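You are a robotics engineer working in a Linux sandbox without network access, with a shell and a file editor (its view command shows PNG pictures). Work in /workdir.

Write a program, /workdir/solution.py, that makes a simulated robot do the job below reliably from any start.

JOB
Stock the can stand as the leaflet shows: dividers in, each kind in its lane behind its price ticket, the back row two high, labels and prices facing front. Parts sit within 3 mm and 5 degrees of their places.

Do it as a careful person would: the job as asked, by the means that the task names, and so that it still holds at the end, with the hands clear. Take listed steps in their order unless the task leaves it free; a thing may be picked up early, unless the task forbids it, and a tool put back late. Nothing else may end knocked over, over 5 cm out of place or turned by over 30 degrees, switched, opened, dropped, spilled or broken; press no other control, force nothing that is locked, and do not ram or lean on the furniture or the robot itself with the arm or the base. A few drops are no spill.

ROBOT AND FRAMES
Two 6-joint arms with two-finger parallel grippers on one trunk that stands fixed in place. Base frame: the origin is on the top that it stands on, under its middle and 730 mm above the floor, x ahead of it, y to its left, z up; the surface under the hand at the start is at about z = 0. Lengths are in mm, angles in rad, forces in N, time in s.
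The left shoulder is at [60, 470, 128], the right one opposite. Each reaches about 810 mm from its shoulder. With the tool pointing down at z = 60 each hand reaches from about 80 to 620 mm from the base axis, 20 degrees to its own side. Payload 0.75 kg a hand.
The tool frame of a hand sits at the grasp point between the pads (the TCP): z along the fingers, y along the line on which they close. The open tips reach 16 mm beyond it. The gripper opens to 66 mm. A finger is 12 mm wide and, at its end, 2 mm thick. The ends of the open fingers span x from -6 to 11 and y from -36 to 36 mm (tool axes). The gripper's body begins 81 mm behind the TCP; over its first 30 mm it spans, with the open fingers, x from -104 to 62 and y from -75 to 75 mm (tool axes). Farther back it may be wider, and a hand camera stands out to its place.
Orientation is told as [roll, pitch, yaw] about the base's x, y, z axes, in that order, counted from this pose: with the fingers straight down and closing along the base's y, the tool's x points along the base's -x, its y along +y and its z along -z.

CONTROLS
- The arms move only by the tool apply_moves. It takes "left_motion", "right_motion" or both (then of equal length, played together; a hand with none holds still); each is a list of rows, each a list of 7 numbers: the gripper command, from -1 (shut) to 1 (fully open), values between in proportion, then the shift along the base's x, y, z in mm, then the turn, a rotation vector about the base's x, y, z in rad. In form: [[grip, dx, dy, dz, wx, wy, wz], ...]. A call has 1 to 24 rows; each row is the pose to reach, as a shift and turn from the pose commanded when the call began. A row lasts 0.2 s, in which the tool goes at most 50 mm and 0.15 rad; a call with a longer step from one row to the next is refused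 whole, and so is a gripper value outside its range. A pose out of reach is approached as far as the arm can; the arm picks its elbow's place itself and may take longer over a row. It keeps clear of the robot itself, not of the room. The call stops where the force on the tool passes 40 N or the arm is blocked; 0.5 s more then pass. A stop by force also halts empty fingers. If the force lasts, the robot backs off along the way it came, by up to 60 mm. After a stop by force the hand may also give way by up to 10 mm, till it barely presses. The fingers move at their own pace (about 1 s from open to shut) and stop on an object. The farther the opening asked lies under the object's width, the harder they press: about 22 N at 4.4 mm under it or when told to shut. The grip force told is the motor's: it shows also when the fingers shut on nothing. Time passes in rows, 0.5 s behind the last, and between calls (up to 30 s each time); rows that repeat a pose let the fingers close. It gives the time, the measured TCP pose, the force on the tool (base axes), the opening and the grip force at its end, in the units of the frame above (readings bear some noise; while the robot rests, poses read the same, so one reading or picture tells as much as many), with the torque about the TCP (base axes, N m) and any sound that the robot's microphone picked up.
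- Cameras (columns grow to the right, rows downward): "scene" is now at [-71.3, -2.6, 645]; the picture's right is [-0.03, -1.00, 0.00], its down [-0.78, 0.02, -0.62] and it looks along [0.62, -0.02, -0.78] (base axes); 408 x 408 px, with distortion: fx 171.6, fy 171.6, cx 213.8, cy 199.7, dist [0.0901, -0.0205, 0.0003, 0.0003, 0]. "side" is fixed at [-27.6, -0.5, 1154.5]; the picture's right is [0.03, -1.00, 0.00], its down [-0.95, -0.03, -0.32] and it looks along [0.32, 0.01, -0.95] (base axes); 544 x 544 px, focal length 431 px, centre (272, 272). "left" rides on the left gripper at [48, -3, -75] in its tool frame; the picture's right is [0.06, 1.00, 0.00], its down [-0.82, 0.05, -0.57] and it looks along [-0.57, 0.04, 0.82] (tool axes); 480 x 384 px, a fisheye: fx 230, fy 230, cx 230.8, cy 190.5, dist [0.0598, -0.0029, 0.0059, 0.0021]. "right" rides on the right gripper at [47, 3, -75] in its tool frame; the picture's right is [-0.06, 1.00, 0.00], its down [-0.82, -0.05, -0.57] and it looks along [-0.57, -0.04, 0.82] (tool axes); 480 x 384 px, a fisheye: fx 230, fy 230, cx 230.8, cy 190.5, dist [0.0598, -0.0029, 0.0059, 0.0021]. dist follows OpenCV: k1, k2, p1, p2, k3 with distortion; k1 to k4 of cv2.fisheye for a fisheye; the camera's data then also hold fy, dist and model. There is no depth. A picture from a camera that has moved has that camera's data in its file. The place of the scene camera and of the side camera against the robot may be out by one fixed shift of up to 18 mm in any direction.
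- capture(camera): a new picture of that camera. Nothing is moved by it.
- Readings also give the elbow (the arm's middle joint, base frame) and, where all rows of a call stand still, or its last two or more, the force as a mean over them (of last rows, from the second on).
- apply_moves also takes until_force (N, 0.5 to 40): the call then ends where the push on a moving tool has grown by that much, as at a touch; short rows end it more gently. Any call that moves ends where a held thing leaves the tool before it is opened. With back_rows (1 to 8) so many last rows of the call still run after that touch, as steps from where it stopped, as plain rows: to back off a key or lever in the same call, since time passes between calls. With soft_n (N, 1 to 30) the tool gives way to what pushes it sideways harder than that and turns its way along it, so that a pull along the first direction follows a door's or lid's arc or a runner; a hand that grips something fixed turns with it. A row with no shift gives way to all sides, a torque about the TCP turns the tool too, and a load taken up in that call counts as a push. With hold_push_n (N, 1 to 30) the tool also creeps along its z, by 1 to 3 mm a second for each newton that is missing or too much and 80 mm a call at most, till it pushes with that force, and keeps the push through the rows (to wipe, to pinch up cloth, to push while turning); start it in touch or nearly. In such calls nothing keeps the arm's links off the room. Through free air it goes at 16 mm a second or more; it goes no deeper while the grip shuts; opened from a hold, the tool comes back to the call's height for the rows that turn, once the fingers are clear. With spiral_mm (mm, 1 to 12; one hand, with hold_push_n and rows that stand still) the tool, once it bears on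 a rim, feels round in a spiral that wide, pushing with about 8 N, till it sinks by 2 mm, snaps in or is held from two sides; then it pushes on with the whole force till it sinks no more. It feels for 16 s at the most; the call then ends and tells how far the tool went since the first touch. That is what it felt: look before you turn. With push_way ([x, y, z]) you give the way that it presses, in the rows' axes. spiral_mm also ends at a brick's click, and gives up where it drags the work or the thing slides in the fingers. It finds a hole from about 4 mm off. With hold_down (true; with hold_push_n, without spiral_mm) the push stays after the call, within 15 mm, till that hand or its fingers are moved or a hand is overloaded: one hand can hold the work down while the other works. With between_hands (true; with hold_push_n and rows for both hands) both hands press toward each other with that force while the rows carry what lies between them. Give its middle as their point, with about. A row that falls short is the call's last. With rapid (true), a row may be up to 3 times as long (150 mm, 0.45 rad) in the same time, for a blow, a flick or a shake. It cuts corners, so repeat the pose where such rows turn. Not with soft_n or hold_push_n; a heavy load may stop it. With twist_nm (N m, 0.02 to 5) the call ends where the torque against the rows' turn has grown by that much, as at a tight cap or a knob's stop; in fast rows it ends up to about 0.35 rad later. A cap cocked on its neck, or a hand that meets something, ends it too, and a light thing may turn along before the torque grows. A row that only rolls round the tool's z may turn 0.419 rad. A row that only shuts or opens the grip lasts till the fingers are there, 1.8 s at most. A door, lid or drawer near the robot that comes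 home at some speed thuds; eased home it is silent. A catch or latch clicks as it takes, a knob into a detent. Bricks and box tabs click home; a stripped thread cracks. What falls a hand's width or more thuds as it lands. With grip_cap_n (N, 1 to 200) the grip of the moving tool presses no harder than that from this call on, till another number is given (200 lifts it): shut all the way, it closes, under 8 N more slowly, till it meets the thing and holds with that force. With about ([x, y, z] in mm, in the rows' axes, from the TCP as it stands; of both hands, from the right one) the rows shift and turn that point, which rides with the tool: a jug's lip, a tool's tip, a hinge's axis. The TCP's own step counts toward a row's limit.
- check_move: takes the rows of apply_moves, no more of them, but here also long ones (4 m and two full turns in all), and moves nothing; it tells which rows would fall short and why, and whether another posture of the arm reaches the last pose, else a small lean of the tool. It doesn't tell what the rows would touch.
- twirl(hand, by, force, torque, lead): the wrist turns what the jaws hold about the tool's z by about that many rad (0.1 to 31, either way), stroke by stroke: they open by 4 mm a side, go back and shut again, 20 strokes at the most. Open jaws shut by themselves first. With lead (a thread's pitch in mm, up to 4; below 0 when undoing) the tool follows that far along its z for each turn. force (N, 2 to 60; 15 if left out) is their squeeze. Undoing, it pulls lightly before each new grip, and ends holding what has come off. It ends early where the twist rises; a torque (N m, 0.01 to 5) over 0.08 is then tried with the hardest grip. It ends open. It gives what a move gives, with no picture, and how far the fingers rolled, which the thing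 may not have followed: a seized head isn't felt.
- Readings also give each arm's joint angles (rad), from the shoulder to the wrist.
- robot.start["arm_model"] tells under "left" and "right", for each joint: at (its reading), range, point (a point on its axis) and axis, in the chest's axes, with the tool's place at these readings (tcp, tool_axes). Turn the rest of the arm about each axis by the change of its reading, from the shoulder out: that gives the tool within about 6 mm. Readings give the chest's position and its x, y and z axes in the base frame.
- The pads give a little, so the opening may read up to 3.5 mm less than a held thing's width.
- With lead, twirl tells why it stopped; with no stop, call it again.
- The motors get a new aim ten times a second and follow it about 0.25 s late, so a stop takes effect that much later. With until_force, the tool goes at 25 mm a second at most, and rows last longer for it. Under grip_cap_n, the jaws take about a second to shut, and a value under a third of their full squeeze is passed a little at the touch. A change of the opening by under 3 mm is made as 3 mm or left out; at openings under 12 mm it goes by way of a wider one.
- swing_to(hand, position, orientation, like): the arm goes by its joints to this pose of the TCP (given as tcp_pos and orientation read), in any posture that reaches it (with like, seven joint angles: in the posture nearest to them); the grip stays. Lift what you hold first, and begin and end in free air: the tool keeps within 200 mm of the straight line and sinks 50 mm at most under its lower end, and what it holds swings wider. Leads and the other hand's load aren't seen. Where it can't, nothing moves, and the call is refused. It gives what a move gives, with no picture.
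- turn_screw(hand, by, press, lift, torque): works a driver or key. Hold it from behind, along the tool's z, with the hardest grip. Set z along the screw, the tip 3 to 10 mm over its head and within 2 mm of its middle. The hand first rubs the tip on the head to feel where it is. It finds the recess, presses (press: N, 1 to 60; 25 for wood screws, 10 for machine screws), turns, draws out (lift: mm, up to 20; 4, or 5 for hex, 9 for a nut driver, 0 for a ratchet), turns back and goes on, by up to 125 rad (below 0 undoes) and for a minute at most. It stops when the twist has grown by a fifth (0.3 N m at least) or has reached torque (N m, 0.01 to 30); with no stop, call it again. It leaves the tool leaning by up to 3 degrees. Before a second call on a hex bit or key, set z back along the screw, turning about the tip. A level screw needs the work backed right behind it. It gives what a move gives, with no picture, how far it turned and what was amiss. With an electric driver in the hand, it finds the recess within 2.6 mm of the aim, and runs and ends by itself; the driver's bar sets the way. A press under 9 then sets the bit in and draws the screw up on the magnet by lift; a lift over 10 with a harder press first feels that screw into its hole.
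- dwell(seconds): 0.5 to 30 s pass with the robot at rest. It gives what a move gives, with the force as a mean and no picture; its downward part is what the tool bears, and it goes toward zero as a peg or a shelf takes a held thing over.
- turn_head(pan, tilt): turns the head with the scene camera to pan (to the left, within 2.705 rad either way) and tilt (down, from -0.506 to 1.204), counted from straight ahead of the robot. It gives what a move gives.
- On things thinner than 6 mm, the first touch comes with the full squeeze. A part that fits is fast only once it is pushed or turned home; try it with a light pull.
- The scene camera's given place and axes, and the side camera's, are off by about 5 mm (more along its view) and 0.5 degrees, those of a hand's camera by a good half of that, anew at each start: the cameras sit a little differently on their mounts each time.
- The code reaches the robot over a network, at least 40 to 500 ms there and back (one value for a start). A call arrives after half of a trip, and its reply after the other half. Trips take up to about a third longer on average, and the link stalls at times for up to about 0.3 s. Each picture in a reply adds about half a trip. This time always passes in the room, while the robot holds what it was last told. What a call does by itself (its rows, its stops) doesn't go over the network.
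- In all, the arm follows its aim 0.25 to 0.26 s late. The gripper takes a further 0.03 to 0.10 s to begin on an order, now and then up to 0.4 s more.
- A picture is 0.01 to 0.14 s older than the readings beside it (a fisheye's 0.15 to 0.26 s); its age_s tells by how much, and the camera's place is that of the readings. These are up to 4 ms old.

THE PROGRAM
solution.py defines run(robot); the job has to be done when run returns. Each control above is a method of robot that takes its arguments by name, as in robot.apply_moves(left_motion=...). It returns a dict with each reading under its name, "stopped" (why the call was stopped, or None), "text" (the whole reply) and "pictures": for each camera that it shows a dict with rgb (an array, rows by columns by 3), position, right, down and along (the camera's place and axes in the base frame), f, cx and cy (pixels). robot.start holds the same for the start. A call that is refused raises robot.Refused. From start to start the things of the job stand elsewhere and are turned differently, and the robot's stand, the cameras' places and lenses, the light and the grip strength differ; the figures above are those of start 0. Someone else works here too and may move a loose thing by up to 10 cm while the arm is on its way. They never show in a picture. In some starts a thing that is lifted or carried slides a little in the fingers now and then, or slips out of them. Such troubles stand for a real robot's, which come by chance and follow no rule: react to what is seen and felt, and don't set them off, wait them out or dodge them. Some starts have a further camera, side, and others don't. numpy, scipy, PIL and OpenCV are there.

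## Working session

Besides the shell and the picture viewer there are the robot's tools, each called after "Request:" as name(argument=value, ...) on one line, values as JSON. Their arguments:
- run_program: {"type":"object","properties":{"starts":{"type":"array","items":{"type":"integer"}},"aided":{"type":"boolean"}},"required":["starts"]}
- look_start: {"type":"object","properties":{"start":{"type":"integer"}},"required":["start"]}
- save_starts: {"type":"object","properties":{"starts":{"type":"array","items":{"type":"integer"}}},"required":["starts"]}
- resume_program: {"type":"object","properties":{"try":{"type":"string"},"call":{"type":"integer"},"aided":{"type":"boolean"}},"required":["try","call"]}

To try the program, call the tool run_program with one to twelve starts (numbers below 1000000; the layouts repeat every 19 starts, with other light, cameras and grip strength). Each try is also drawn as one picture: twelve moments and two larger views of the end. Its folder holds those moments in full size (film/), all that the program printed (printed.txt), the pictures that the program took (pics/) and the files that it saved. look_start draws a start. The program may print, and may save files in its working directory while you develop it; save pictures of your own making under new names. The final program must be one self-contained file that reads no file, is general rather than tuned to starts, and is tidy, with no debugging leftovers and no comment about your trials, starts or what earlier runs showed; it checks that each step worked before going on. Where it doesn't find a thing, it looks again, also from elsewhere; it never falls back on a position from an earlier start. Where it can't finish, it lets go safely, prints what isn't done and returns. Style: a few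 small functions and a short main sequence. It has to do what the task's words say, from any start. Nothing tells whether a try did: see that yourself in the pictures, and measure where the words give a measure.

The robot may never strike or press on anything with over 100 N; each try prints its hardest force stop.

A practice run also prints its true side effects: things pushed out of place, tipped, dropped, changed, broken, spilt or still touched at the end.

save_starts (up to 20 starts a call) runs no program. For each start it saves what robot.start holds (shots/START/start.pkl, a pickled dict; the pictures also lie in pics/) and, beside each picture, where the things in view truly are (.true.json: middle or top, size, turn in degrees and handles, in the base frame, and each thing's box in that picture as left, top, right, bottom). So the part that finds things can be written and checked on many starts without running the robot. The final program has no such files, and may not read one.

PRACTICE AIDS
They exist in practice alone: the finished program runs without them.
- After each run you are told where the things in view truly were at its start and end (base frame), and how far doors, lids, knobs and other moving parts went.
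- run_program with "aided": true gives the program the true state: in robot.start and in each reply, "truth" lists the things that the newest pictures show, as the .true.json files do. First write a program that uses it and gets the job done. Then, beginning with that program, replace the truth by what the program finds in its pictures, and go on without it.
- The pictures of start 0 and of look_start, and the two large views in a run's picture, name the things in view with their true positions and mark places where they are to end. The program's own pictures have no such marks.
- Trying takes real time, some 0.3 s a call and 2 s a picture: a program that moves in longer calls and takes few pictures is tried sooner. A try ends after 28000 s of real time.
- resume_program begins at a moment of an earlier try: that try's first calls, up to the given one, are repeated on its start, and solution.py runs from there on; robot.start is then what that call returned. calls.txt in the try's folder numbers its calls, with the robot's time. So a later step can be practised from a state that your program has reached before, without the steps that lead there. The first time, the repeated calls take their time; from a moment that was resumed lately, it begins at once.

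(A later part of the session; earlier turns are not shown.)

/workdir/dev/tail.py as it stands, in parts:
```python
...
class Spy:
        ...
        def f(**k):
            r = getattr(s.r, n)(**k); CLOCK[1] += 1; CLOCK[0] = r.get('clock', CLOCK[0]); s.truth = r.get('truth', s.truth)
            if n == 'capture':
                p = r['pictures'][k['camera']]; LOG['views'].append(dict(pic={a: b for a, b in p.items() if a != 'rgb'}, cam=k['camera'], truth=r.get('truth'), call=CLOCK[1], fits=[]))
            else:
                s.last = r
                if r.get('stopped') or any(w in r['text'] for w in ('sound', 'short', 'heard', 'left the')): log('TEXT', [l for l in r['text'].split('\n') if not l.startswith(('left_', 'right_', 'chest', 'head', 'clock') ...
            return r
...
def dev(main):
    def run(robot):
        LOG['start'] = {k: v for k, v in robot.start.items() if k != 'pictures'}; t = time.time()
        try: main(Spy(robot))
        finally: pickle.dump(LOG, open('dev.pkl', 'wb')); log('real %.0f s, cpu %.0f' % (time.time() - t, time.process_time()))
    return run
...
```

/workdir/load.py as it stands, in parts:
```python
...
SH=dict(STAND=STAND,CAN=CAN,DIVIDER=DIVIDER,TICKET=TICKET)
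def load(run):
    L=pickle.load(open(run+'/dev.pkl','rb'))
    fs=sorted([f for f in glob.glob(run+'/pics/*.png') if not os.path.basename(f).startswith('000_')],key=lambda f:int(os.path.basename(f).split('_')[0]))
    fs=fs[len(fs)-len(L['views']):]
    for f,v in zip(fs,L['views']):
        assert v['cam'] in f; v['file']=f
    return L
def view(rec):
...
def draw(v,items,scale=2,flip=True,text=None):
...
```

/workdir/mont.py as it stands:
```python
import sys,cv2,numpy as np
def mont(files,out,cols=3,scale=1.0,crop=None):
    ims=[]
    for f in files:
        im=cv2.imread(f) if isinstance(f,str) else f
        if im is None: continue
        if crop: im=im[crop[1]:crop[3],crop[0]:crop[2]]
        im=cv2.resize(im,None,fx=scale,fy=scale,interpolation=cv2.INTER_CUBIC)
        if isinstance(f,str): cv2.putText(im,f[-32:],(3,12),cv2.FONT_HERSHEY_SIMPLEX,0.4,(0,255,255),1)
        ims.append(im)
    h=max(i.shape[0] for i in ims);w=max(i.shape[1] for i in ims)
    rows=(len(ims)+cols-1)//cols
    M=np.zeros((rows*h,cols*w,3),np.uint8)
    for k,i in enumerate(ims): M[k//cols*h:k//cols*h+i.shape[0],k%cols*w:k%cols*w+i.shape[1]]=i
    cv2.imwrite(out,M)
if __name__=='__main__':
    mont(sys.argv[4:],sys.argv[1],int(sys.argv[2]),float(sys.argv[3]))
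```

Request:
run_program(starts=[0,1,3,4,5,6,7,8], aided=true)

```text
start 0: the program ran to its end; ended at 2191 s after 1107 calls; force stops 0; side effects: none; picture: runs/026_start0/film.png
truly, at the start (base frame, mm): divider middle [401.0, 224.0, 52.0], turned -102.0 degrees; divider middle [396.0, 197.0, 52.0], turned -102.0 degrees; divider middle [390.0, 169.0, 52.0], turned -102.0 degrees; blue price ticket middle [357.0, -237.0, 27.0], turned -107.0 degrees; yellow price ticket middle [280.0, -214.0, 27.0], turned -107.0 degrees; red price ticket middle [395.0, -248.0, 27.0], turned -107.0 degrees; green price ticket middle [318.0, -225.0, 27.0], turned -107.0 degrees; herring can middle [222.0, 390.0, 48.0], turned -57.0 degrees; pineapple can middle [353.0, -453.0, 48.0], turned -62.0 degrees; tomato paste can middle [304.0, 306.0, 48.0], turned -89.0 degrees; baked beans can middle [435.0, -462.0, 48.0], turned -120.0 degrees; herring can middle [387.0, 305.0, 48.0], turned -140.0 degrees; pineapple can middle [527.0, -389.0, 48.0], turned -109.0 degrees; tomato paste can middle [305.0, 389.0, 48.0], turned -101.0 degrees; baked beans can middle [518.0, -471.0, 48.0], turned -146.0 degrees; herring can middle [388.0, 388.0, 48.0], turned -140.0 degrees
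truly, at the end (base frame, mm): divider middle [388.0, -98.0, 53.0], turned -90.0 degrees; divider middle [388.0, 38.0, 53.0], turned -90.0 degrees; divider middle [388.0, -30.0, 53.0], turned -90.0 degrees; blue price ticket middle [306.0, 71.0, 34.0], turned -90.0 degrees; yellow price ticket middle [305.0, 3.0, 34.0], turned -90.0 degrees; red price ticket middle [306.0, -64.0, 34.0], turned -90.0 degrees; green price ticket middle [307.0, -132.0, 34.0], turned -90.0 degrees; herring can middle [346.0, 72.0, 62.0], turned -90.0 degrees; pineapple can middle [427.0, 4.0, 97.0], turned -90.0 degrees; tomato paste can middle [347.0, -65.0, 62.0], turned -90.0 degrees; baked beans can middle [347.0, -132.0, 62.0], turned -90.0 degrees; herring can middle [360.0, 173.0, 50.0], turned 174.0 degrees; pineapple can middle [348.0, 3.0, 62.0], turned -89.0 degrees; tomato paste can middle [428.0, -63.0, 181.0], turned -90.0 degrees; baked beans can middle [427.0, -132.0, 97.0], turned -91.0 degrees; herring can middle [427.0, 72.0, 97.0], turned -90.0 degrees

start 1: the program ran to its end; ended at 3149 s after 1545 calls; force stops 0; side effects: none; picture: runs/026_start1/film.png
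truly, at the start (base frame, mm): divider middle [371.0, 228.0, 52.0], turned -79.0 degrees; divider middle [377.0, 201.0, 52.0], turned -79.0 degrees; divider middle [382.0, 173.0, 52.0], turned -79.0 degrees; blue price ticket middle [284.0, -231.0, 27.0], turned -102.0 degrees; yellow price ticket middle [206.0, -214.0, 27.0], turned -102.0 degrees; red price ticket middle [323.0, -239.0, 27.0], turned -102.0 degrees; green price ticket middle [245.0, -223.0, 27.0], turned -102.0 degrees; herring can middle [249.0, 425.0, 48.0], turned -63.0 degrees; pineapple can middle [241.0, -489.0, 48.0], turned -50.0 degrees; tomato paste can middle [322.0, 333.0, 48.0], turned -95.0 degrees; baked beans can middle [323.0, -480.0, 48.0], turned -107.0 degrees; herring can middle [405.0, 324.0, 48.0], turned -145.0 degrees; pineapple can middle [396.0, -388.0, 48.0], turned -96.0 degrees; tomato paste can middle [331.0, 416.0, 48.0], turned -106.0 degrees; baked beans can middle [406.0, -470.0, 48.0], turned -133.0 degrees; herring can middle [414.0, 406.0, 48.0], turned -146.0 degrees
truly, at the end (base frame, mm): divider middle [388.0, -98.0, 53.0], turned -90.0 degrees; divider middle [388.0, -30.0, 53.0], turned -90.0 degrees; divider middle [388.0, 38.0, 53.0], turned -90.0 degrees; blue price ticket middle [306.0, 71.0, 34.0], turned -90.0 degrees; yellow price ticket middle [306.0, 4.0, 34.0], turned -90.0 degrees; red price ticket middle [306.0, -65.0, 34.0], turned -91.0 degrees; green price ticket middle [307.0, -133.0, 34.0], turned -90.0 degrees; herring can middle [349.0, 74.0, 62.0], turned -90.0 degrees; pineapple can middle [425.0, 6.0, 97.0], turned -90.0 degrees; tomato paste can middle [346.0, -63.0, 62.0], turned -90.0 degrees; baked beans can middle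 [347.0, -132.0, 62.0], turned -91.0 degrees; herring can middle [427.0, 72.0, 97.0], turned -90.0 degrees; pineapple can middle [347.0, 5.0, 62.0], turned -89.0 degrees; tomato paste can middle [428.0, -64.0, 181.0], turned -91.0 degrees; baked beans can middle [428.0, -132.0, 97.0], turned -90.0 degrees; herring can middle [427.0, 72.0, 181.0], turned -91.0 degrees

start 3: the program ran to its end; ended at 1685 s after 803 calls; force stops 0; side effects: none; picture: runs/026_start3/film.png
truly, at the start (base frame, mm): divider middle [305.0, 256.0, 52.0], turned -93.0 degrees; divider middle [304.0, 228.0, 52.0], turned -93.0 degrees; divider middle [302.0, 200.0, 52.0], turned -93.0 degrees; blue price ticket middle [284.0, -237.0, 27.0], turned -100.0 degrees; yellow price ticket middle [205.0, -223.0, 27.0], turned -100.0 degrees; red price ticket middle [323.0, -244.0, 27.0], turned -100.0 degrees; green price ticket middle [244.0, -230.0, 27.0], turned -100.0 degrees; herring can middle [233.0, 440.0, 48.0], turned -65.0 degrees; pineapple can middle [213.0, -428.0, 48.0], turned -60.0 degrees; tomato paste can middle [304.0, 346.0, 48.0], turned -97.0 degrees; baked beans can middle [296.0, -434.0, 48.0], turned -117.0 degrees; herring can middle [386.0, 334.0, 48.0], turned -147.0 degrees; pineapple can middle [384.0, -357.0, 48.0], turned -107.0 degrees; tomato paste can middle [316.0, 428.0, 48.0], turned -108.0 degrees; baked beans can middle [379.0, -440.0, 48.0], turned -144.0 degrees; herring can middle [398.0, 416.0, 48.0], turned -148.0 degrees
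truly, at the end (base frame, mm): divider middle [338.0, -98.0, 53.0], turned -90.0 degrees; divider middle [338.0, -30.0, 53.0], turned -90.0 degrees; divider middle [338.0, 38.0, 53.0], turned -90.0 degrees; blue price ticket middle [256.0, 71.0, 34.0], turned -90.0 degrees; yellow price ticket middle [256.0, 3.0, 34.0], turned -90.0 degrees; red price ticket middle [256.0, -65.0, 34.0], turned -90.0 degrees; green price ticket middle [257.0, -133.0, 34.0], turned -90.0 degrees; herring can middle [233.0, 440.0, 48.0], turned -65.0 degrees; pineapple can middle [213.0, -428.0, 48.0], turned -60.0 degrees; tomato paste can middle [377.0, -63.0, 97.0], turned -89.0 degrees; baked beans can middle [296.0, -434.0, 48.0], turned -117.0 degrees; herring can middle [378.0, 72.0, 97.0], turned -90.0 degrees; pineapple can middle [297.0, 4.0, 62.0], turned -89.0 degrees; tomato paste can middle [316.0, 428.0, 48.0], turned -108.0 degrees; baked beans can middle [296.0, -133.0, 62.0], turned -90.0 degrees; herring can middle [297.0, 73.0, 62.0], turned -90.0 degrees

start 4: the program ran to its end; ended at 3729 s after 2032 calls; force stops 0; side effects: none; picture: runs/026_start4/film.png
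truly, at the start (base frame, mm): divider middle [396.0, 179.0, 52.0], turned -95.0 degrees; divider middle [393.0, 151.0, 52.0], turned -95.0 degrees; divider middle [391.0, 123.0, 52.0], turned -95.0 degrees; blue price ticket middle [284.0, -292.0, 27.0], turned -93.0 degrees; yellow price ticket middle [204.0, -288.0, 27.0], turned -93.0 degrees; red price ticket middle [324.0, -294.0, 27.0], turned -93.0 degrees; green price ticket middle [244.0, -290.0, 27.0], turned -93.0 degrees; herring can middle [243.0, 390.0, 48.0], turned -73.0 degrees; pineapple can middle [421.0, -495.0, 48.0], turned -59.0 degrees; tomato paste can middle [299.0, 287.0, 48.0], turned -105.0 degrees; baked beans can middle [504.0, -500.0, 48.0], turned -117.0 degrees; herring can middle [378.0, 264.0, 48.0], turned -156.0 degrees; pineapple can middle [592.0, -421.0, 48.0], turned -106.0 degrees; tomato paste can middle [322.0, 367.0, 48.0], turned -117.0 degrees; baked beans can middle [587.0, -504.0, 48.0], turned -143.0 degrees; herring can middle [402.0, 343.0, 48.0], turned -156.0 degrees
truly, at the end (base frame, mm): divider middle [388.0, -148.0, 53.0], turned -90.0 degrees; divider middle [388.0, -80.0, 53.0], turned -90.0 degrees; divider middle [388.0, -12.0, 53.0], turned -90.0 degrees; blue price ticket middle [307.0, 22.0, 34.0], turned -90.0 degrees; yellow price ticket middle [307.0, -47.0, 34.0], turned -90.0 degrees; red price ticket middle [307.0, -114.0, 34.0], turned -90.0 degrees; green price ticket middle [307.0, -182.0, 34.0], turned -90.0 degrees; herring can middle [428.0, 22.0, 181.0], turned -90.0 degrees; pineapple can middle [428.0, -48.0, 97.0], turned -89.0 degrees; tomato paste can middle [345.0, -113.0, 62.0], turned -91.0 degrees; baked beans can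 middle [347.0, -182.0, 62.0], turned -91.0 degrees; herring can middle [428.0, 22.0, 97.0], turned -90.0 degrees; pineapple can middle [428.0, -48.0, 181.0], turned -90.0 degrees; tomato paste can middle [428.0, -114.0, 181.0], turned -90.0 degrees; baked beans can middle [428.0, -182.0, 181.0], turned -89.0 degrees; herring can middle [347.0, 23.0, 62.0], turned -90.0 degrees

start 5: the program ran to its end; ended at 5899 s after 3216 calls; force stops 0; side effects: none; picture: runs/026_start5/film.png
truly, at the start (base frame, mm): divider middle [447.0, 181.0, 52.0], turned -101.0 degrees; divider middle [442.0, 154.0, 52.0], turned -101.0 degrees; divider middle [436.0, 126.0, 52.0], turned -101.0 degrees; blue price ticket middle [306.0, -287.0, 27.0], turned -95.0 degrees; yellow price ticket middle [226.0, -281.0, 27.0], turned -95.0 degrees; red price ticket middle [345.0, -290.0, 27.0], turned -95.0 degrees; green price ticket middle [266.0, -284.0, 27.0], turned -95.0 degrees; herring can middle [283.0, 371.0, 48.0], turned -64.0 degrees; pineapple can middle [279.0, -508.0, 48.0], turned -65.0 degrees; tomato paste can middle [354.0, 277.0, 48.0], turned -96.0 degrees; baked beans can middle [361.0, -520.0, 48.0], turned -122.0 degrees; herring can middle [436.0, 266.0, 48.0], turned -147.0 degrees; pineapple can middle [455.0, -451.0, 48.0], turned -112.0 degrees; tomato paste can middle [365.0, 359.0, 48.0], turned -108.0 degrees; baked beans can middle [443.0, -533.0, 48.0], turned -149.0 degrees; herring can middle [447.0, 348.0, 48.0], turned -147.0 degrees
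truly, at the end (base frame, mm): divider middle [388.0, -148.0, 53.0], turned -90.0 degrees; divider middle [388.0, -80.0, 53.0], turned -90.0 degrees; divider middle [388.0, -12.0, 53.0], turned -90.0 degrees; blue price ticket middle [306.0, 21.0, 34.0], turned -90.0 degrees; yellow price ticket middle [306.0, -47.0, 34.0], turned -90.0 degrees; red price ticket middle [306.0, -115.0, 34.0], turned -90.0 degrees; green price ticket middle [306.0, -181.0, 34.0], turned -90.0 degrees; herring can middle [348.0, 22.0, 62.0], turned -92.0 degrees; pineapple can middle [346.0, -45.0, 62.0], turned -89.0 degrees; tomato paste can middle [348.0, -115.0, 62.0], turned -90.0 degrees; baked beans can middle [346.0, -183.0, 62.0], turned -91.0 degrees; herring can middle [427.0, 21.0, 97.0], turned -91.0 degrees; pineapple can middle [428.0, -45.0, 97.0], turned -94.0 degrees; tomato paste can middle [365.0, 359.0, 48.0], turned -108.0 degrees; baked beans can middle [443.0, -533.0, 48.0], turned -149.0 degrees; herring can middle [447.0, 348.0, 48.0], turned -147.0 degrees

start 6: the program ran to its end; ended at 2504 s after 1462 calls; force stops 0; side effects: none; picture: runs/026_start6/film.png
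truly, at the start (base frame, mm): divider middle [460.0, 189.0, 52.0], turned -79.0 degrees; divider middle [465.0, 161.0, 52.0], turned -79.0 degrees; divider middle [471.0, 134.0, 52.0], turned -79.0 degrees; blue price ticket middle [406.0, -311.0, 27.0], turned -91.0 degrees; yellow price ticket middle [326.0, -310.0, 27.0], turned -91.0 degrees; red price ticket middle [446.0, -312.0, 27.0], turned -91.0 degrees; green price ticket middle [366.0, -311.0, 27.0], turned -91.0 degrees; herring can middle [281.0, 360.0, 48.0], turned -58.0 degrees; pineapple can middle [397.0, -531.0, 48.0], turned -49.0 degrees; tomato paste can middle [362.0, 275.0, 48.0], turned -90.0 degrees; baked beans can middle [479.0, -520.0, 48.0], turned -106.0 degrees; herring can middle [445.0, 273.0, 48.0], turned -140.0 degrees; pineapple can middle [551.0, -427.0, 48.0], turned -96.0 degrees; tomato paste can middle [364.0, 358.0, 48.0], turned -101.0 degrees; baked beans can middle [562.0, -510.0, 48.0], turned -133.0 degrees; herring can middle [447.0, 356.0, 48.0], turned -141.0 degrees
truly, at the end (base frame, mm): divider middle [388.0, -148.0, 53.0], turned -90.0 degrees; divider middle [388.0, -80.0, 53.0], turned -90.0 degrees; divider middle [388.0, -12.0, 53.0], turned -90.0 degrees; blue price ticket middle [307.0, 22.0, 34.0], turned -90.0 degrees; yellow price ticket middle [306.0, -45.0, 34.0], turned -90.0 degrees; red price ticket middle [307.0, -114.0, 34.0], turned -90.0 degrees; green price ticket middle [306.0, -182.0, 34.0], turned -90.0 degrees; herring can middle [429.0, 22.0, 97.0], turned -90.0 degrees; pineapple can middle [427.0, -45.0, 97.0], turned -89.0 degrees; tomato paste can middle [346.0, -115.0, 62.0], turned -91.0 degrees; baked beans can middle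 [427.0, -183.0, 181.0], turned -90.0 degrees; herring can middle [346.0, 24.0, 62.0], turned -89.0 degrees; pineapple can middle [427.0, -45.0, 181.0], turned 154.0 degrees; tomato paste can middle [427.0, -116.0, 181.0], turned -90.0 degrees; baked beans can middle [347.0, -182.0, 62.0], turned -91.0 degrees; herring can middle [428.0, 22.0, 181.0], turned -89.0 degrees

start 7: the program ran to its end; ended at 1630 s after 821 calls; force stops 0; side effects: none; picture: runs/026_start7/film.png
truly, at the start (base frame, mm): divider middle [383.0, 159.0, 52.0], turned -85.0 degrees; divider middle [385.0, 131.0, 52.0], turned -85.0 degrees; divider middle [388.0, 103.0, 52.0], turned -85.0 degrees; blue price ticket middle [302.0, -333.0, 27.0], turned -91.0 degrees; yellow price ticket middle [222.0, -332.0, 27.0], turned -91.0 degrees; red price ticket middle [342.0, -334.0, 27.0], turned -91.0 degrees; green price ticket middle [262.0, -333.0, 27.0], turned -91.0 degrees; herring can middle [269.0, 358.0, 48.0], turned -51.0 degrees; pineapple can middle [255.0, -505.0, 48.0], turned -56.0 degrees; tomato paste can middle [359.0, 282.0, 48.0], turned -83.0 degrees; baked beans can middle [338.0, -505.0, 48.0], turned -113.0 degrees; herring can middle [442.0, 290.0, 48.0], turned -134.0 degrees; pineapple can middle [420.0, -421.0, 48.0], turned -102.0 degrees; tomato paste can middle [352.0, 365.0, 48.0], turned -95.0 degrees; baked beans can middle [421.0, -504.0, 48.0], turned -140.0 degrees; herring can middle [434.0, 373.0, 48.0], turned -134.0 degrees
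truly, at the end (base frame, mm): divider middle [388.0, -148.0, 53.0], turned -90.0 degrees; divider middle [388.0, -80.0, 53.0], turned -90.0 degrees; divider middle [388.0, -12.0, 53.0], turned -90.0 degrees; blue price ticket middle [306.0, 21.0, 34.0], turned -90.0 degrees; yellow price ticket middle [306.0, -45.0, 34.0], turned -89.0 degrees; red price ticket middle [307.0, -115.0, 34.0], turned -90.0 degrees; green price ticket middle [307.0, -183.0, 34.0], turned -90.0 degrees; herring can middle [427.0, 23.0, 97.0], turned -91.0 degrees; pineapple can middle [427.0, -48.0, 181.0], turned -90.0 degrees; tomato paste can middle [347.0, -114.0, 62.0], turned -90.0 degrees; baked beans can middle [347.0, -183.0, 62.0], turned -91.0 degrees; herring can middle [347.0, 24.0, 62.0], turned -91.0 degrees; pineapple can middle [427.0, -47.0, 97.0], turned -89.0 degrees; tomato paste can middle [212.0, -6.0, 27.0], turned -124.0 degrees; baked beans can middle [427.0, -183.0, 97.0], turned -91.0 degrees; herring can middle [434.0, 373.0, 48.0], turned -134.0 degrees

start 8: the program ran to its end; ended at 2867 s after 1574 calls; force stops 0; side effects: none; picture: runs/026_start8/film.png
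truly, at the start (base frame, mm): divider middle [393.0, 223.0, 52.0], turned -86.0 degrees; divider middle [395.0, 195.0, 52.0], turned -86.0 degrees; divider middle [396.0, 167.0, 52.0], turned -86.0 degrees; blue price ticket middle [404.0, -236.0, 27.0], turned -81.0 degrees; yellow price ticket middle [325.0, -249.0, 27.0], turned -81.0 degrees; red price ticket middle [443.0, -230.0, 27.0], turned -81.0 degrees; green price ticket middle [364.0, -242.0, 27.0], turned -81.0 degrees; herring can middle [295.0, 435.0, 48.0], turned -74.0 degrees; pineapple can middle [253.0, -491.0, 48.0], turned -57.0 degrees; tomato paste can middle [350.0, 332.0, 48.0], turned -105.0 degrees; baked beans can middle [336.0, -492.0, 48.0], turned -115.0 degrees; herring can middle [429.0, 307.0, 48.0], turned -156.0 degrees; pineapple can middle [421.0, -411.0, 48.0], turned -104.0 degrees; tomato paste can middle [374.0, 411.0, 48.0], turned -117.0 degrees; baked beans can middle [419.0, -494.0, 48.0], turned -141.0 degrees; herring can middle [454.0, 387.0, 48.0], turned -157.0 degrees
truly, at the end (base frame, mm): divider middle [388.0, -98.0, 53.0], turned -90.0 degrees; divider middle [388.0, -30.0, 53.0], turned -90.0 degrees; divider middle [388.0, 38.0, 53.0], turned -90.0 degrees; blue price ticket middle [307.0, 72.0, 34.0], turned -90.0 degrees; yellow price ticket middle [305.0, 3.0, 34.0], turned -90.0 degrees; red price ticket middle [307.0, -64.0, 34.0], turned -90.0 degrees; green price ticket middle [305.0, -133.0, 34.0], turned -90.0 degrees; herring can middle [426.0, 72.0, 181.0], turned -90.0 degrees; pineapple can middle [426.0, 4.0, 97.0], turned -90.0 degrees; tomato paste can middle [345.0, -61.0, 62.0], turned -90.0 degrees; baked beans can middle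 [347.0, -132.0, 62.0], turned -91.0 degrees; herring can middle [426.0, 72.0, 97.0], turned -90.0 degrees; pineapple can middle [347.0, 4.0, 62.0], turned -90.0 degrees; tomato paste can middle [427.0, -64.0, 181.0], turned -90.0 degrees; baked beans can middle [427.0, -131.0, 97.0], turned -90.0 degrees; herring can middle [345.0, 72.0, 62.0], turned -91.0 degrees
```

```bash
cd /workdir; cat > sm <<'E'
#!/bin/bash
# sm RUN : one-line-per-event summary
for d in runs/$1_*; do echo "## $d $(tail -1 $d/dev.txt)"; grep -E "PRINT|=====|TEXT|NEST" $d/dev.txt | awk '/=====/{cur=$4" "$5" "$6$7$8$9$10; sub(/\[/,"",cur); split($0,a,"[][]"); n=split(a[4],b," "); cur=$4" "$5"@"int(b[1])","int(b[3]); next} /NEST/{if($6=="True")next} {sub(/ [0-9]+s\]/,"]"); print "  " substr($0,1,'${2:-110}') " <" cur ">"}'; done
E
chmod +x sm; ./sm 026 | cut -c1-150
```

```text
## runs/026_start0 [1107 2191s] real 2057 s, cpu 234
  [126] TEXT ['stopped in row 6 (left hand): the held thing left the tool; the commanded pose is now the measure <white divider@91,8>
  [126] PRINT the white divider is not in the left hand <white divider@91,8>
  [434] TEXT ['stopped in row 6 (left hand): the held thing left the tool; the commanded pose is now the measure <blue can@131,52>
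  [434] PRINT the blue can is not in the left hand <blue can@131,52>
  [799] PRINT the yellow can is not in its place <yellow can@131,136>
  [928] TEXT ['stopped in row 6 (right hand): the held thing left the tool; the commanded pose is now the measur <green can@131,136>
  [928] PRINT the green can is not in the right hand <green can@131,136>
  [965] PRINT no green can was found <green can@131,136>
  [1000] PRINT no green can was found <green can@131,136>
  [1035] PRINT no green can was found <green can@131,136>
  [1070] PRINT no green can was found <green can@131,136>
  [1105] PRINT no green can was found <green can@131,136>
  [1107] PRINT Not done: the green can at [ 131. -102.  137.] mm in the stand <green can@131,136>
  [1107] PRINT Not done: the blue can at [131. 102. 137.] mm in the stand <green can@131,136>
## runs/026_start1 [1545 3148s] real 2876 s, cpu 158
  [733] PRINT the yellow can is not in its place <yellow can@131,136>
  [909] NEST yellow can False [-1.3 -1.1  4.4  0.5  0.   0.1] <yellow can@131,136>
  [971] NEST yellow can False [-1.8  0.3  4.2  0.7  0.5  0.1] <yellow can@131,136>
  [1024] NEST yellow can False [-1.6 -0.1  4.4  0.8  0.3  0.1] <yellow can@131,136>
  [1184] NEST yellow can False [-1.1 -0.6  4.1  0.5  0.5  0.1] <yellow can@131,136>
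  [1241] NEST yellow can False [-2.7 -1.1  3.9  0.7  0.5  0.2] <yellow can@131,136>
  [1296] NEST yellow can False [-2.  -1.7  4.4  0.3  0.3  0.1] <yellow can@131,136>
  [1317] PRINT the lower yellow can has shifted <yellow can@131,136>
## runs/026_start3 [803 1685s] real 1584 s, cpu 144
  [571] TEXT ["right hand out of reach, approached as far as the arm can: row 4 (row 4: the arm would meet the r <yellow can@131,136>
  [572] TEXT ["right hand out of reach, approached as far as the arm can: row 1 (row 1: the arm would meet the r <yellow can@131,136>
  [574] PRINT the right hand does not get to where it is sent <yellow can@131,136>
  [616] TEXT ["right hand out of reach, approached as far as the arm can: row 4 (row 4: the arm would meet the r <yellow can@131,136>
  [617] TEXT ["right hand out of reach, approached as far as the arm can: row 1 (row 1: the arm would meet the r <yellow can@131,136>
  [619] PRINT the right hand does not get to where it is sent <yellow can@131,136>
  [661] TEXT ["right hand out of reach, approached as far as the arm can: row 3 (row 3: the arm would meet the r <yellow can@131,136>
  [662] TEXT ["right hand out of reach, approached as far as the arm can: row 2 (row 2: the arm would meet the r <yellow can@131,136>
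  [663] TEXT ["right hand out of reach, approached as far as the arm can: row 1 (row 1: the arm would meet the r <yellow can@131,136>
  [664] TEXT ["right hand out of reach, approached as far as the arm can: row 1 (row 1: the arm would meet the r <yellow can@131,136>
  [664] PRINT the right hand does not get to where it is sent <yellow can@131,136>
  [706] TEXT ["right hand out of reach, approached as far as the arm can: row 4 (row 4: the arm would meet the r <yellow can@131,136>
  [707] TEXT ["right hand out of reach, approached as far as the arm can: row 2 (row 2: the arm would meet the r <yellow can@131,136>
  [708] TEXT ["right hand out of reach, approached as far as the arm can: row 1 (row 1: the arm would meet the r <yellow can@131,136>
  [709] PRINT the right hand does not get to where it is sent <yellow can@131,136>
  [752] TEXT ["right hand out of reach, approached as far as the arm can: row 3 (row 3: the arm would meet the r <yellow can@131,136>
  [753] TEXT ["right hand out of reach, approached as far as the arm can: row 3 (row 3: the arm would meet the r <yellow can@131,136>
  [754] TEXT ["right hand out of reach, approached as far as the arm can: row 3 (row 3: the arm would meet the r <yellow can@131,136>
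  [755] TEXT ["right hand out of reach, approached as far as the arm can: row 1 (row 1: the arm would meet the r <yellow can@131,136>
  [755] PRINT the right hand does not get to where it is sent <yellow can@131,136>
  [797] TEXT ["right hand out of reach, approached as far as the arm can: row 4 (row 4: the arm would meet the r <yellow can@131,136>
  [798] TEXT ["right hand out of reach, approached as far as the arm can: row 2 (row 2: the arm would meet the r <yellow can@131,136>
  [799] TEXT ["right hand out of reach, approached as far as the arm can: row 2 (row 2: the arm would meet the r <yellow can@131,136>
  [800] PRINT the right hand does not get to where it is sent <yellow can@131,136>
  [803] PRINT Not done: the yellow can at [131.  34. 137.] mm in the stand <yellow can@131,136>
  [803] PRINT Not done: the red can at [131. -34. 137.] mm in the stand <yellow can@131,136>
  [803] PRINT Not done: the green can at [ 131. -102.  137.] mm in the stand <yellow can@131,136>
  [803] PRINT Not done: the blue can at [131. 102. 137.] mm in the stand <yellow can@131,136>
## runs/026_start4 [2032 3729s] real 3514 s, cpu 202
  [699] NEST yellow can False [-0.4  1.4  5.1 -0.4  0.7  0.1] <yellow can@131,136>
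  [749] NEST yellow can False [ 0.1  0.   5.6 -0.5  0.1 -0.1] <yellow can@131,136>
  [803] NEST yellow can False [ 0.2 -0.2  5.4 -0.7  0.5 -0.2] <yellow can@131,136>
  [847] NEST yellow can False [ 1.4 -0.3  5.8 -0.5  0.6 -0.1] <yellow can@131,136>
  [902] NEST yellow can False [ 0.2 -1.2  5.6 -0.4  0.3 -0.1] <yellow can@131,136>
  [903] PRINT the yellow can does not go into its place <yellow can@131,136>
  [1017] NEST yellow can False [ 1.5 -0.6  5.3 -1.2  0.4 -0.1] <yellow can@131,136>
  [1067] NEST yellow can False [ 1.6 -0.9  5.8 -0.   0.3  0.3] <yellow can@131,136>
  [1122] NEST yellow can False [ 3.  -0.7  5.9 -1.3  0.7  0.4] <yellow can@131,136>
  [1172] NEST yellow can False [ 1.8  1.7  5.1 -1.2  0.7  0.4] <yellow can@131,136>
  [1183] PRINT the lower yellow can has shifted <yellow can@131,136>
  [1336] NEST yellow can False [-0.4 -2.6  5.4 -0.5  0.7 -0.1] <yellow can@131,136>
  [1504] NEST green can False [ 1.1 -1.5  6.5 -1.   1.3  0.1] <green can@131,136>
  [1555] NEST green can False [ 2.4 -1.1  6.3 -1.4  0.9  0.2] <green can@131,136>
  [1605] NEST green can False [ 1.9 -1.4  6.6 -0.6 -0.   0.3] <green can@131,136>
  [1753] NEST blue can False [ 1.2  1.7  5.6  0.2  0.5 -0.1] <blue can@131,136>
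  [1798] NEST blue can False [ 1.6  1.1  5.9 -0.1  0.9 -0.2] <blue can@131,136>
  [1846] NEST blue can False [ 3.5  0.3  5.8  0.   0.1 -0.3] <blue can@131,136>
  [1886] NEST blue can False [ 2.3  0.7  5.7 -0.1  0.6 -0.2] <blue can@131,136>
  [1896] PRINT the lower blue can has shifted <blue can@131,136>
## runs/026_start5 [3216 5899s] real 5318 s, cpu 366
  [163] TEXT ['stopped in row 7 (right hand): the held thing left the tool; the commanded pose is now the measur <white divider@91,8>
  [163] PRINT the white divider is not in the right hand <white divider@91,8>
  [389] TEXT ['stopped in row 6 (right hand): the held thing left the tool; the commanded pose is now the measur <yellow can@131,52>
  [389] PRINT the yellow can is not in the right hand <yellow can@131,52>
  [769] NEST yellow can False [ 1.3  1.1  4.4 -0.8  0.4  0.1] <yellow can@131,136>
  [833] NEST yellow can False [-0.1  1.4  4.2 -0.7  0.1  0. ] <yellow can@131,136>
  [940] NEST yellow can False [ 0.5  2.2  4.1 -0.9  0.8  0.1] <yellow can@131,136>
  [1008] NEST yellow can False [-0.5  1.3  4.8 -0.5  0.5 -0.2] <yellow can@131,136>
  [1057] NEST yellow can False [-1.5  2.4  4.8 -0.5  0.5 -0.2] <yellow can@131,136>
  [1087] PRINT the lower yellow can has shifted <yellow can@131,136>
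  [1350] PRINT the yellow can is not in its place <yellow can@131,136>
  [1474] NEST yellow can False [ 0.1  0.9  4.5 -1.3  0.8 -0.1] <yellow can@131,136>
  [1667] PRINT the yellow can is not in its place <yellow can@131,136>
  [1778] NEST yellow can False [ 0.7  1.3  4.6 -0.9  0.9 -0.1] <yellow can@131,136>
  [1821] NEST yellow can False [ 0.4  0.3  4.8 -0.9  0.1  0.2] <yellow can@131,136>
  [1882] NEST yellow can False [ 0.8  0.1  5.  -0.7  0.3  0.3] <yellow can@131,136>
  [1929] NEST yellow can False [ 1.5  2.5  4.3 -0.5  0.2  0. ] <yellow can@131,136>
  [1978] NEST yellow can False [ 0.9  1.7  4.3 -1.2  0.9  0.1] <yellow can@131,136>
  [2030] NEST yellow can False [-0.8  1.6  4.6 -0.6  1.  -0.1] <yellow can@131,136>
  [2096] NEST yellow can False [ 0.5  1.6  4.8 -0.8  0.5  0.3] <yellow can@131,136>
  [2183] NEST yellow can False [ 0.3  1.3  5.  -1.1  0.5  0.5] <yellow can@131,136>
  [2223] NEST yellow can False [-0.2  1.4  4.8 -0.3  0.3  0. ] <yellow can@131,136>
  [2268] NEST yellow can False [ 0.7  0.9  4.8 -0.8  0.6 -0. ] <yellow can@131,136>
  [2352] NEST yellow can False [ 1.8  1.3  5.  -0.8  0.7  0.1] <yellow can@131,136>
  [2370] PRINT the yellow can is not in its place <yellow can@131,136>
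  [2483] NEST yellow can False [-0.9  0.2  5.1 -0.6  0.4  0.2] <yellow can@131,136>
  [2549] NEST yellow can False [ 2.4  0.8  4.9 -0.5  0.1  0.5] <yellow can@131,136>
  [2646] NEST yellow can False [-0.1 -0.7  5.3 -0.7  0.3 -0. ] <yellow can@131,136>
  [2715] NEST yellow can False [-0.2  0.1  4.9 -0.7  1.   0.1] <yellow can@131,136>
  [2825] NEST yellow can False [-0.3  0.9  5.  -0.5  0.6 -0.2] <yellow can@131,136>
  [2837] PRINT the yellow can is not in its place <yellow can@131,136>
  [2989] NEST yellow can False [ 0.3  0.6  4.8 -0.8  0.3  0. ] <yellow can@131,136>
  [3153] NEST yellow can False [ 1.5  0.3  4.8 -0.6  0.5 -0. ] <yellow can@131,136>
  [3214] PRINT the yellow can is not in its place <yellow can@131,136>
  [3216] PRINT Not done: the yellow can at [131.  34. 137.] mm in the stand <yellow can@131,136>
  [3216] PRINT Not done: the red can at [131. -34. 137.] mm in the stand <yellow can@131,136>
  [3216] PRINT Not done: the green can at [ 131. -102.  137.] mm in the stand <yellow can@131,136>
  [3216] PRINT Not done: the blue can at [131. 102. 137.] mm in the stand <yellow can@131,136>
## runs/026_start6 [1462 2504s] real 2410 s, cpu 157
  [812] NEST blue can False [ 0.9  1.8  4.9  0.2  0.1 -0. ] <blue can@131,136>
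  [867] NEST blue can False [ 1.5 -0.   5.   0.7  0.3 -0.1] <blue can@131,136>
  [923] NEST blue can False [ 2.6  0.9  4.6  0.1 -0.4 -0.1] <blue can@131,136>
  [970] NEST blue can False [2.9 0.9 5.2 1.  0.6 0.1] <blue can@131,136>
  [1021] NEST blue can False [ 2.2  0.3  5.3  0.6  0.6 -0.2] <blue can@131,136>
  [1022] PRINT the blue can does not go into its place <blue can@131,136>
  [1080] PRINT the lower blue can has shifted <blue can@131,136>
  [1220] NEST blue can False [ 1.   0.5  4.9  1.   0.7 -0.2] <blue can@131,136>
  [1267] NEST blue can False [ 2.  -0.9  5.1 -0.2  0.4  0.2] <blue can@131,136>
  [1322] NEST blue can False [ 2.   0.1  5.3  0.6  0.4 -0. ] <blue can@131,136>
  [1327] PRINT the lower blue can has shifted <blue can@131,136>
## runs/026_start7 [821 1630s] real 1593 s, cpu 157
  [642] TEXT ['stopped in row 5 (right hand): the held thing left the tool; the commanded pose is now the measur <red can@131,136>
  [642] PRINT the red can is not in the right hand <red can@131,136>
  [679] PRINT no red can was found <red can@131,136>
  [714] PRINT no red can was found <red can@131,136>
  [749] PRINT no red can was found <red can@131,136>
  [784] PRINT no red can was found <red can@131,136>
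  [819] PRINT no red can was found <red can@131,136>
  [821] PRINT Not done: the red can at [131. -34. 137.] mm in the stand <red can@131,136>
  [821] PRINT Not done: the green can at [ 131. -102.  137.] mm in the stand <red can@131,136>
  [821] PRINT Not done: the blue can at [131. 102. 137.] mm in the stand <red can@131,136>
## runs/026_start8 [1574 2866s] real 2659 s, cpu 174
  [737] NEST yellow can False [ 0.3 -0.1  4.6  0.6  0.6  0.1] <yellow can@131,136>
  [779] PRINT the yellow can is not in its place <yellow can@131,136>
  [1036] NEST yellow can False [-1.1 -1.   4.5  0.9  0.9 -0.1] <yellow can@131,136>
  [1092] NEST yellow can False [ 0.6 -1.3  4.6  0.7  0.8 -0.2] <yellow can@131,136>
  [1192] PRINT the yellow can is not in its place <yellow can@131,136>
  [1293] NEST yellow can False [-2.9 -2.9  5.3  0.8  0.8  0.1] <yellow can@131,136>
  [1298] PRINT the lower yellow can has shifted <yellow can@131,136>
```

```bash
cd /workdir && ./lg 026_start4 640 700 "look|nudge|glide" 165 | head -60
```

```text
[643] dip 7.6 did [1.1 0.6 -1.6 0.1 -0.1 -0.1] at [131.9 35.7 141.9 -0.4 0.4 -0.3] Fz 5.7
[645] hold sup 0.66 amt 138 op 52.0 step [0.5 -0.4 -0.2 0.3 0.6 -0.1] pose [130.3 34. 152.2 -0.4 -0.1 -0. ] TRUE [427. -47. 195.] yaw 0 tilt 0 z 151.0
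[645] sight yellow can glimpse sup 0.78 amt 42 tint [33 60] pose [131.2 35.7 53. -0.1 -0. -0.3] step [-0. 0.1 0. -0. -0. 0. ] TRUE [427. -45. 97.] yaw 0 tilt 0 z 53.
[646] dip 4.3 did [-0.4 1.5 -5.8 -0.1 0.2 -0.2] at [129.9 35.5 146.4 -0.5 0.1 -0.2] Fz -1.7
[647] dip 10.5 did [0. 0. -4.6 -0.3 0.5 -0.2] at [129.9 35.6 141.8 -0.9 0.6 -0.4] Fz 2.2
[649] hold sup 0.66 amt 137 op 52.0 step [0.8 -0.3 -0.4 0.2 0.9 -0.1] pose [130.1 33.2 145.3 -0.9 0.6 -0. ] TRUE [427. -47. 188.] yaw 0 tilt 1 z 144.0
[649] sight yellow can glimpse sup 0.80 amt 24 tint [35 56] pose [131.2 35.2 53. -0.1 -0. -0.3] step [0.1 -0.5 0. -0. 0. -0. ] TRUE [427. -45. 97.] yaw 0 tilt 0 z 53
[651] dip 10.1 did [1. -0.6 -4. -0.2 0.2 0.1] at [131.7 34.3 142. -0.8 0.6 0.1] Fz 3.7
[653] hold sup 0.66 amt 137 op 52.0 step [0.1 -0.4 -0.3 0.2 0.1 -0.1] pose [129.4 32.9 148.3 -0.1 -0. 0.1] TRUE [426. -48. 191.] yaw 0 tilt 0 z 147.0
[653] sight yellow can glimpse sup 0.83 amt 22 tint [36 56] pose [131.2 35.2 53.1 -0.1 -0. -0.3] step [0. -0.1 0. -0. 0. -0. ] TRUE [427. -45. 97.] yaw 0 tilt 0 z 53
[655] dip 4.5 did [0.6 -1. -10.2 -1. 0.8 -0.1] at [132.3 35. 142.3 -0.3 0.4 0.1] Fz -1.1
[656] dip -3.7 did [-0. 0.4 5.4 0.4 -0.5 0.1] at [132.2 35.3 147.7 0.1 -0.1 0.2] Fz -0.9
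[660] dip 13.2 did [0.8 0.7 -8.7 -0.4 0.6 -0. ] at [131.2 36.3 140.4 -0.1 1. -0.1] Fz -0.1
[662] hold sup 0.61 amt 135 op 52.0 step [2. -0.3 -1.3 0.1 2.5 -0.1] pose [128.7 31.6 144.3 -2.4 1.4 -0.1] TRUE [426. -48. 187.] yaw 0 tilt 3 z 141.0
[662] sight yellow can glimpse sup 0.81 amt 19 tint [34 55] pose [130.6 34.7 53.1 -0.1 -0. -0.3] step [-0.6 -0.4 0. 0. -0. 0. ] TRUE [427. -45. 97.] yaw -1 tilt 0 z 
[667] dip 3.2 did [0.1 0.5 -7.3 -0.5 0.6 0. ] at [130. 34.6 143.6 -0.3 0.2 0.4] Fz -4.3
[669] dip -3.6 did [-0.2 0.2 2.2 0.2 -0.2 0.1] at [129.7 32.7 144.6 -0.6 0.2 0. ] Fz -4.5
[670] dip 8.7 did [1. 0.6 -2.5 0.2 -0.2 -0.1] at [130.7 33.3 142.1 -0.3 0. -0.1] Fz 6.0
[672] hold sup 0.61 amt 133 op 52.0 step [1.1 -0.3 -0.9 0.1 1.3 -0.1] pose [128.8 32.7 142.1 -1.5 1.1 0.1] TRUE [426. -48. 185.] yaw 0 tilt 2 z 140.0
[672] sight yellow can glimpse sup 0.93 amt 18 tint [29 51] pose [130.5 34.5 53.1 -0.1 -0. -0.3] step [-0.1 -0.3 0. -0. -0. 0. ] TRUE [427. -45. 97.] yaw -1 tilt 0 z
[674] dip 5.8 did [-0.2 0.3 -7.8 -0.7 0.6 0. ] at [131.5 35.1 146.4 -0. -0. 0.1] Fz -4.7
[680] dip 8.5 did [1.9 1. -2.1 0.1 -0.2 -0. ] at [132.4 36.2 142.3 -0.2 0.2 0. ] Fz 5.6
[682] hold sup 0.64 amt 135 op 52.0 step [0.8 -0.2 -0.5 0.1 0.5 -0.1] pose [129.4 31.4 151.5 -0.1 0. -0.1] TRUE [426. -50. 194.] yaw 0 tilt 0 z 150.0
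[682] sight yellow can glimpse sup 0.84 amt 35 tint [30 54] pose [131.1 35.2 53.2 -0.1 -0. -0.3] step [0.6 0.8 0.1 -0. 0. -0. ] TRUE [427. -45. 97.] yaw -1 tilt 0 z 
[683] dip 3.7 did [1.6 1.8 -2.7 0.1 0. -0.2] at [131. 33.2 148.8 -0.1 0. -0.3] Fz 2.9
[690] dip 9.2 did [1.2 1.2 -3. -0.1 0.1 -0.1] at [130.5 35.1 142.2 -0.3 0.7 -0.1] Fz 3.0
[692] hold sup 0.62 amt 135 op 52.0 step [0. -0.2 -0.1 0.1 0.1 -0.1] pose [132. 34.4 148.2 -0.1 -0.4 0.3] TRUE [428. -47. 191.] yaw 0 tilt 0 z 147.0
[692] sight yellow can glimpse sup 0.81 amt 40 tint [24 46] pose [131. 35.4 53.2 -0.1 -0. -0.3] step [-0. 0.2 0.1 -0. -0. 0. ] TRUE [427. -45. 97.] yaw -1 tilt 0 z 5
[696] dip 3.4 did [-0.1 -1. -3.8 -0.5 0.4 0. ] at [130.8 33.6 147.4 -0.4 0.2 -0. ] Fz -5.1
[699] dip 10.9 did [0.8 1. -4.9 -0.2 0.3 0.1] at [131.1 35.5 142. -0.4 0.7 0.1] Fz 3.9
[699] NEST yellow can False [-0.4 1.4 5.1 -0.4 0.7 0.1]
```

```bash
cd /workdir && cat > fits3.py <<'E'
# fits3.py run:call ... : draws all part fits of these calls, zoomed
from load import *
from mont import mont
import sys
ims=[]; LL={}
for a in sys.argv[1:]:
    run,call=a.split(':'); L=LL.get(run) or LL.setdefault(run,load('runs/'+run))
    r=min((r for r in L['views'] if r['call']>=int(call)),key=lambda r:r['call']); v=view(r)
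    it=[(SH[f['shape']],f['pose'],c) for f,c in zip([f for f in r['fits'] if f['shape'] in('CAN','DIVIDER','TICKET')][::-1],((255,0,255),(0,255,255)))]
    im=draw(v,it,3)[330:1080,480:1020].copy(); cv2.putText(im,run+':%d'%r['call'],(3,14),0,0.5,(0,255,255)); ims.append(im)
mont(ims,'v/a.png',4,0.85)
E
python3 fits3.py 026_start4:660 026_start4:1480 026_start4:1730 026_start5:740
```

```text
(no output)
```

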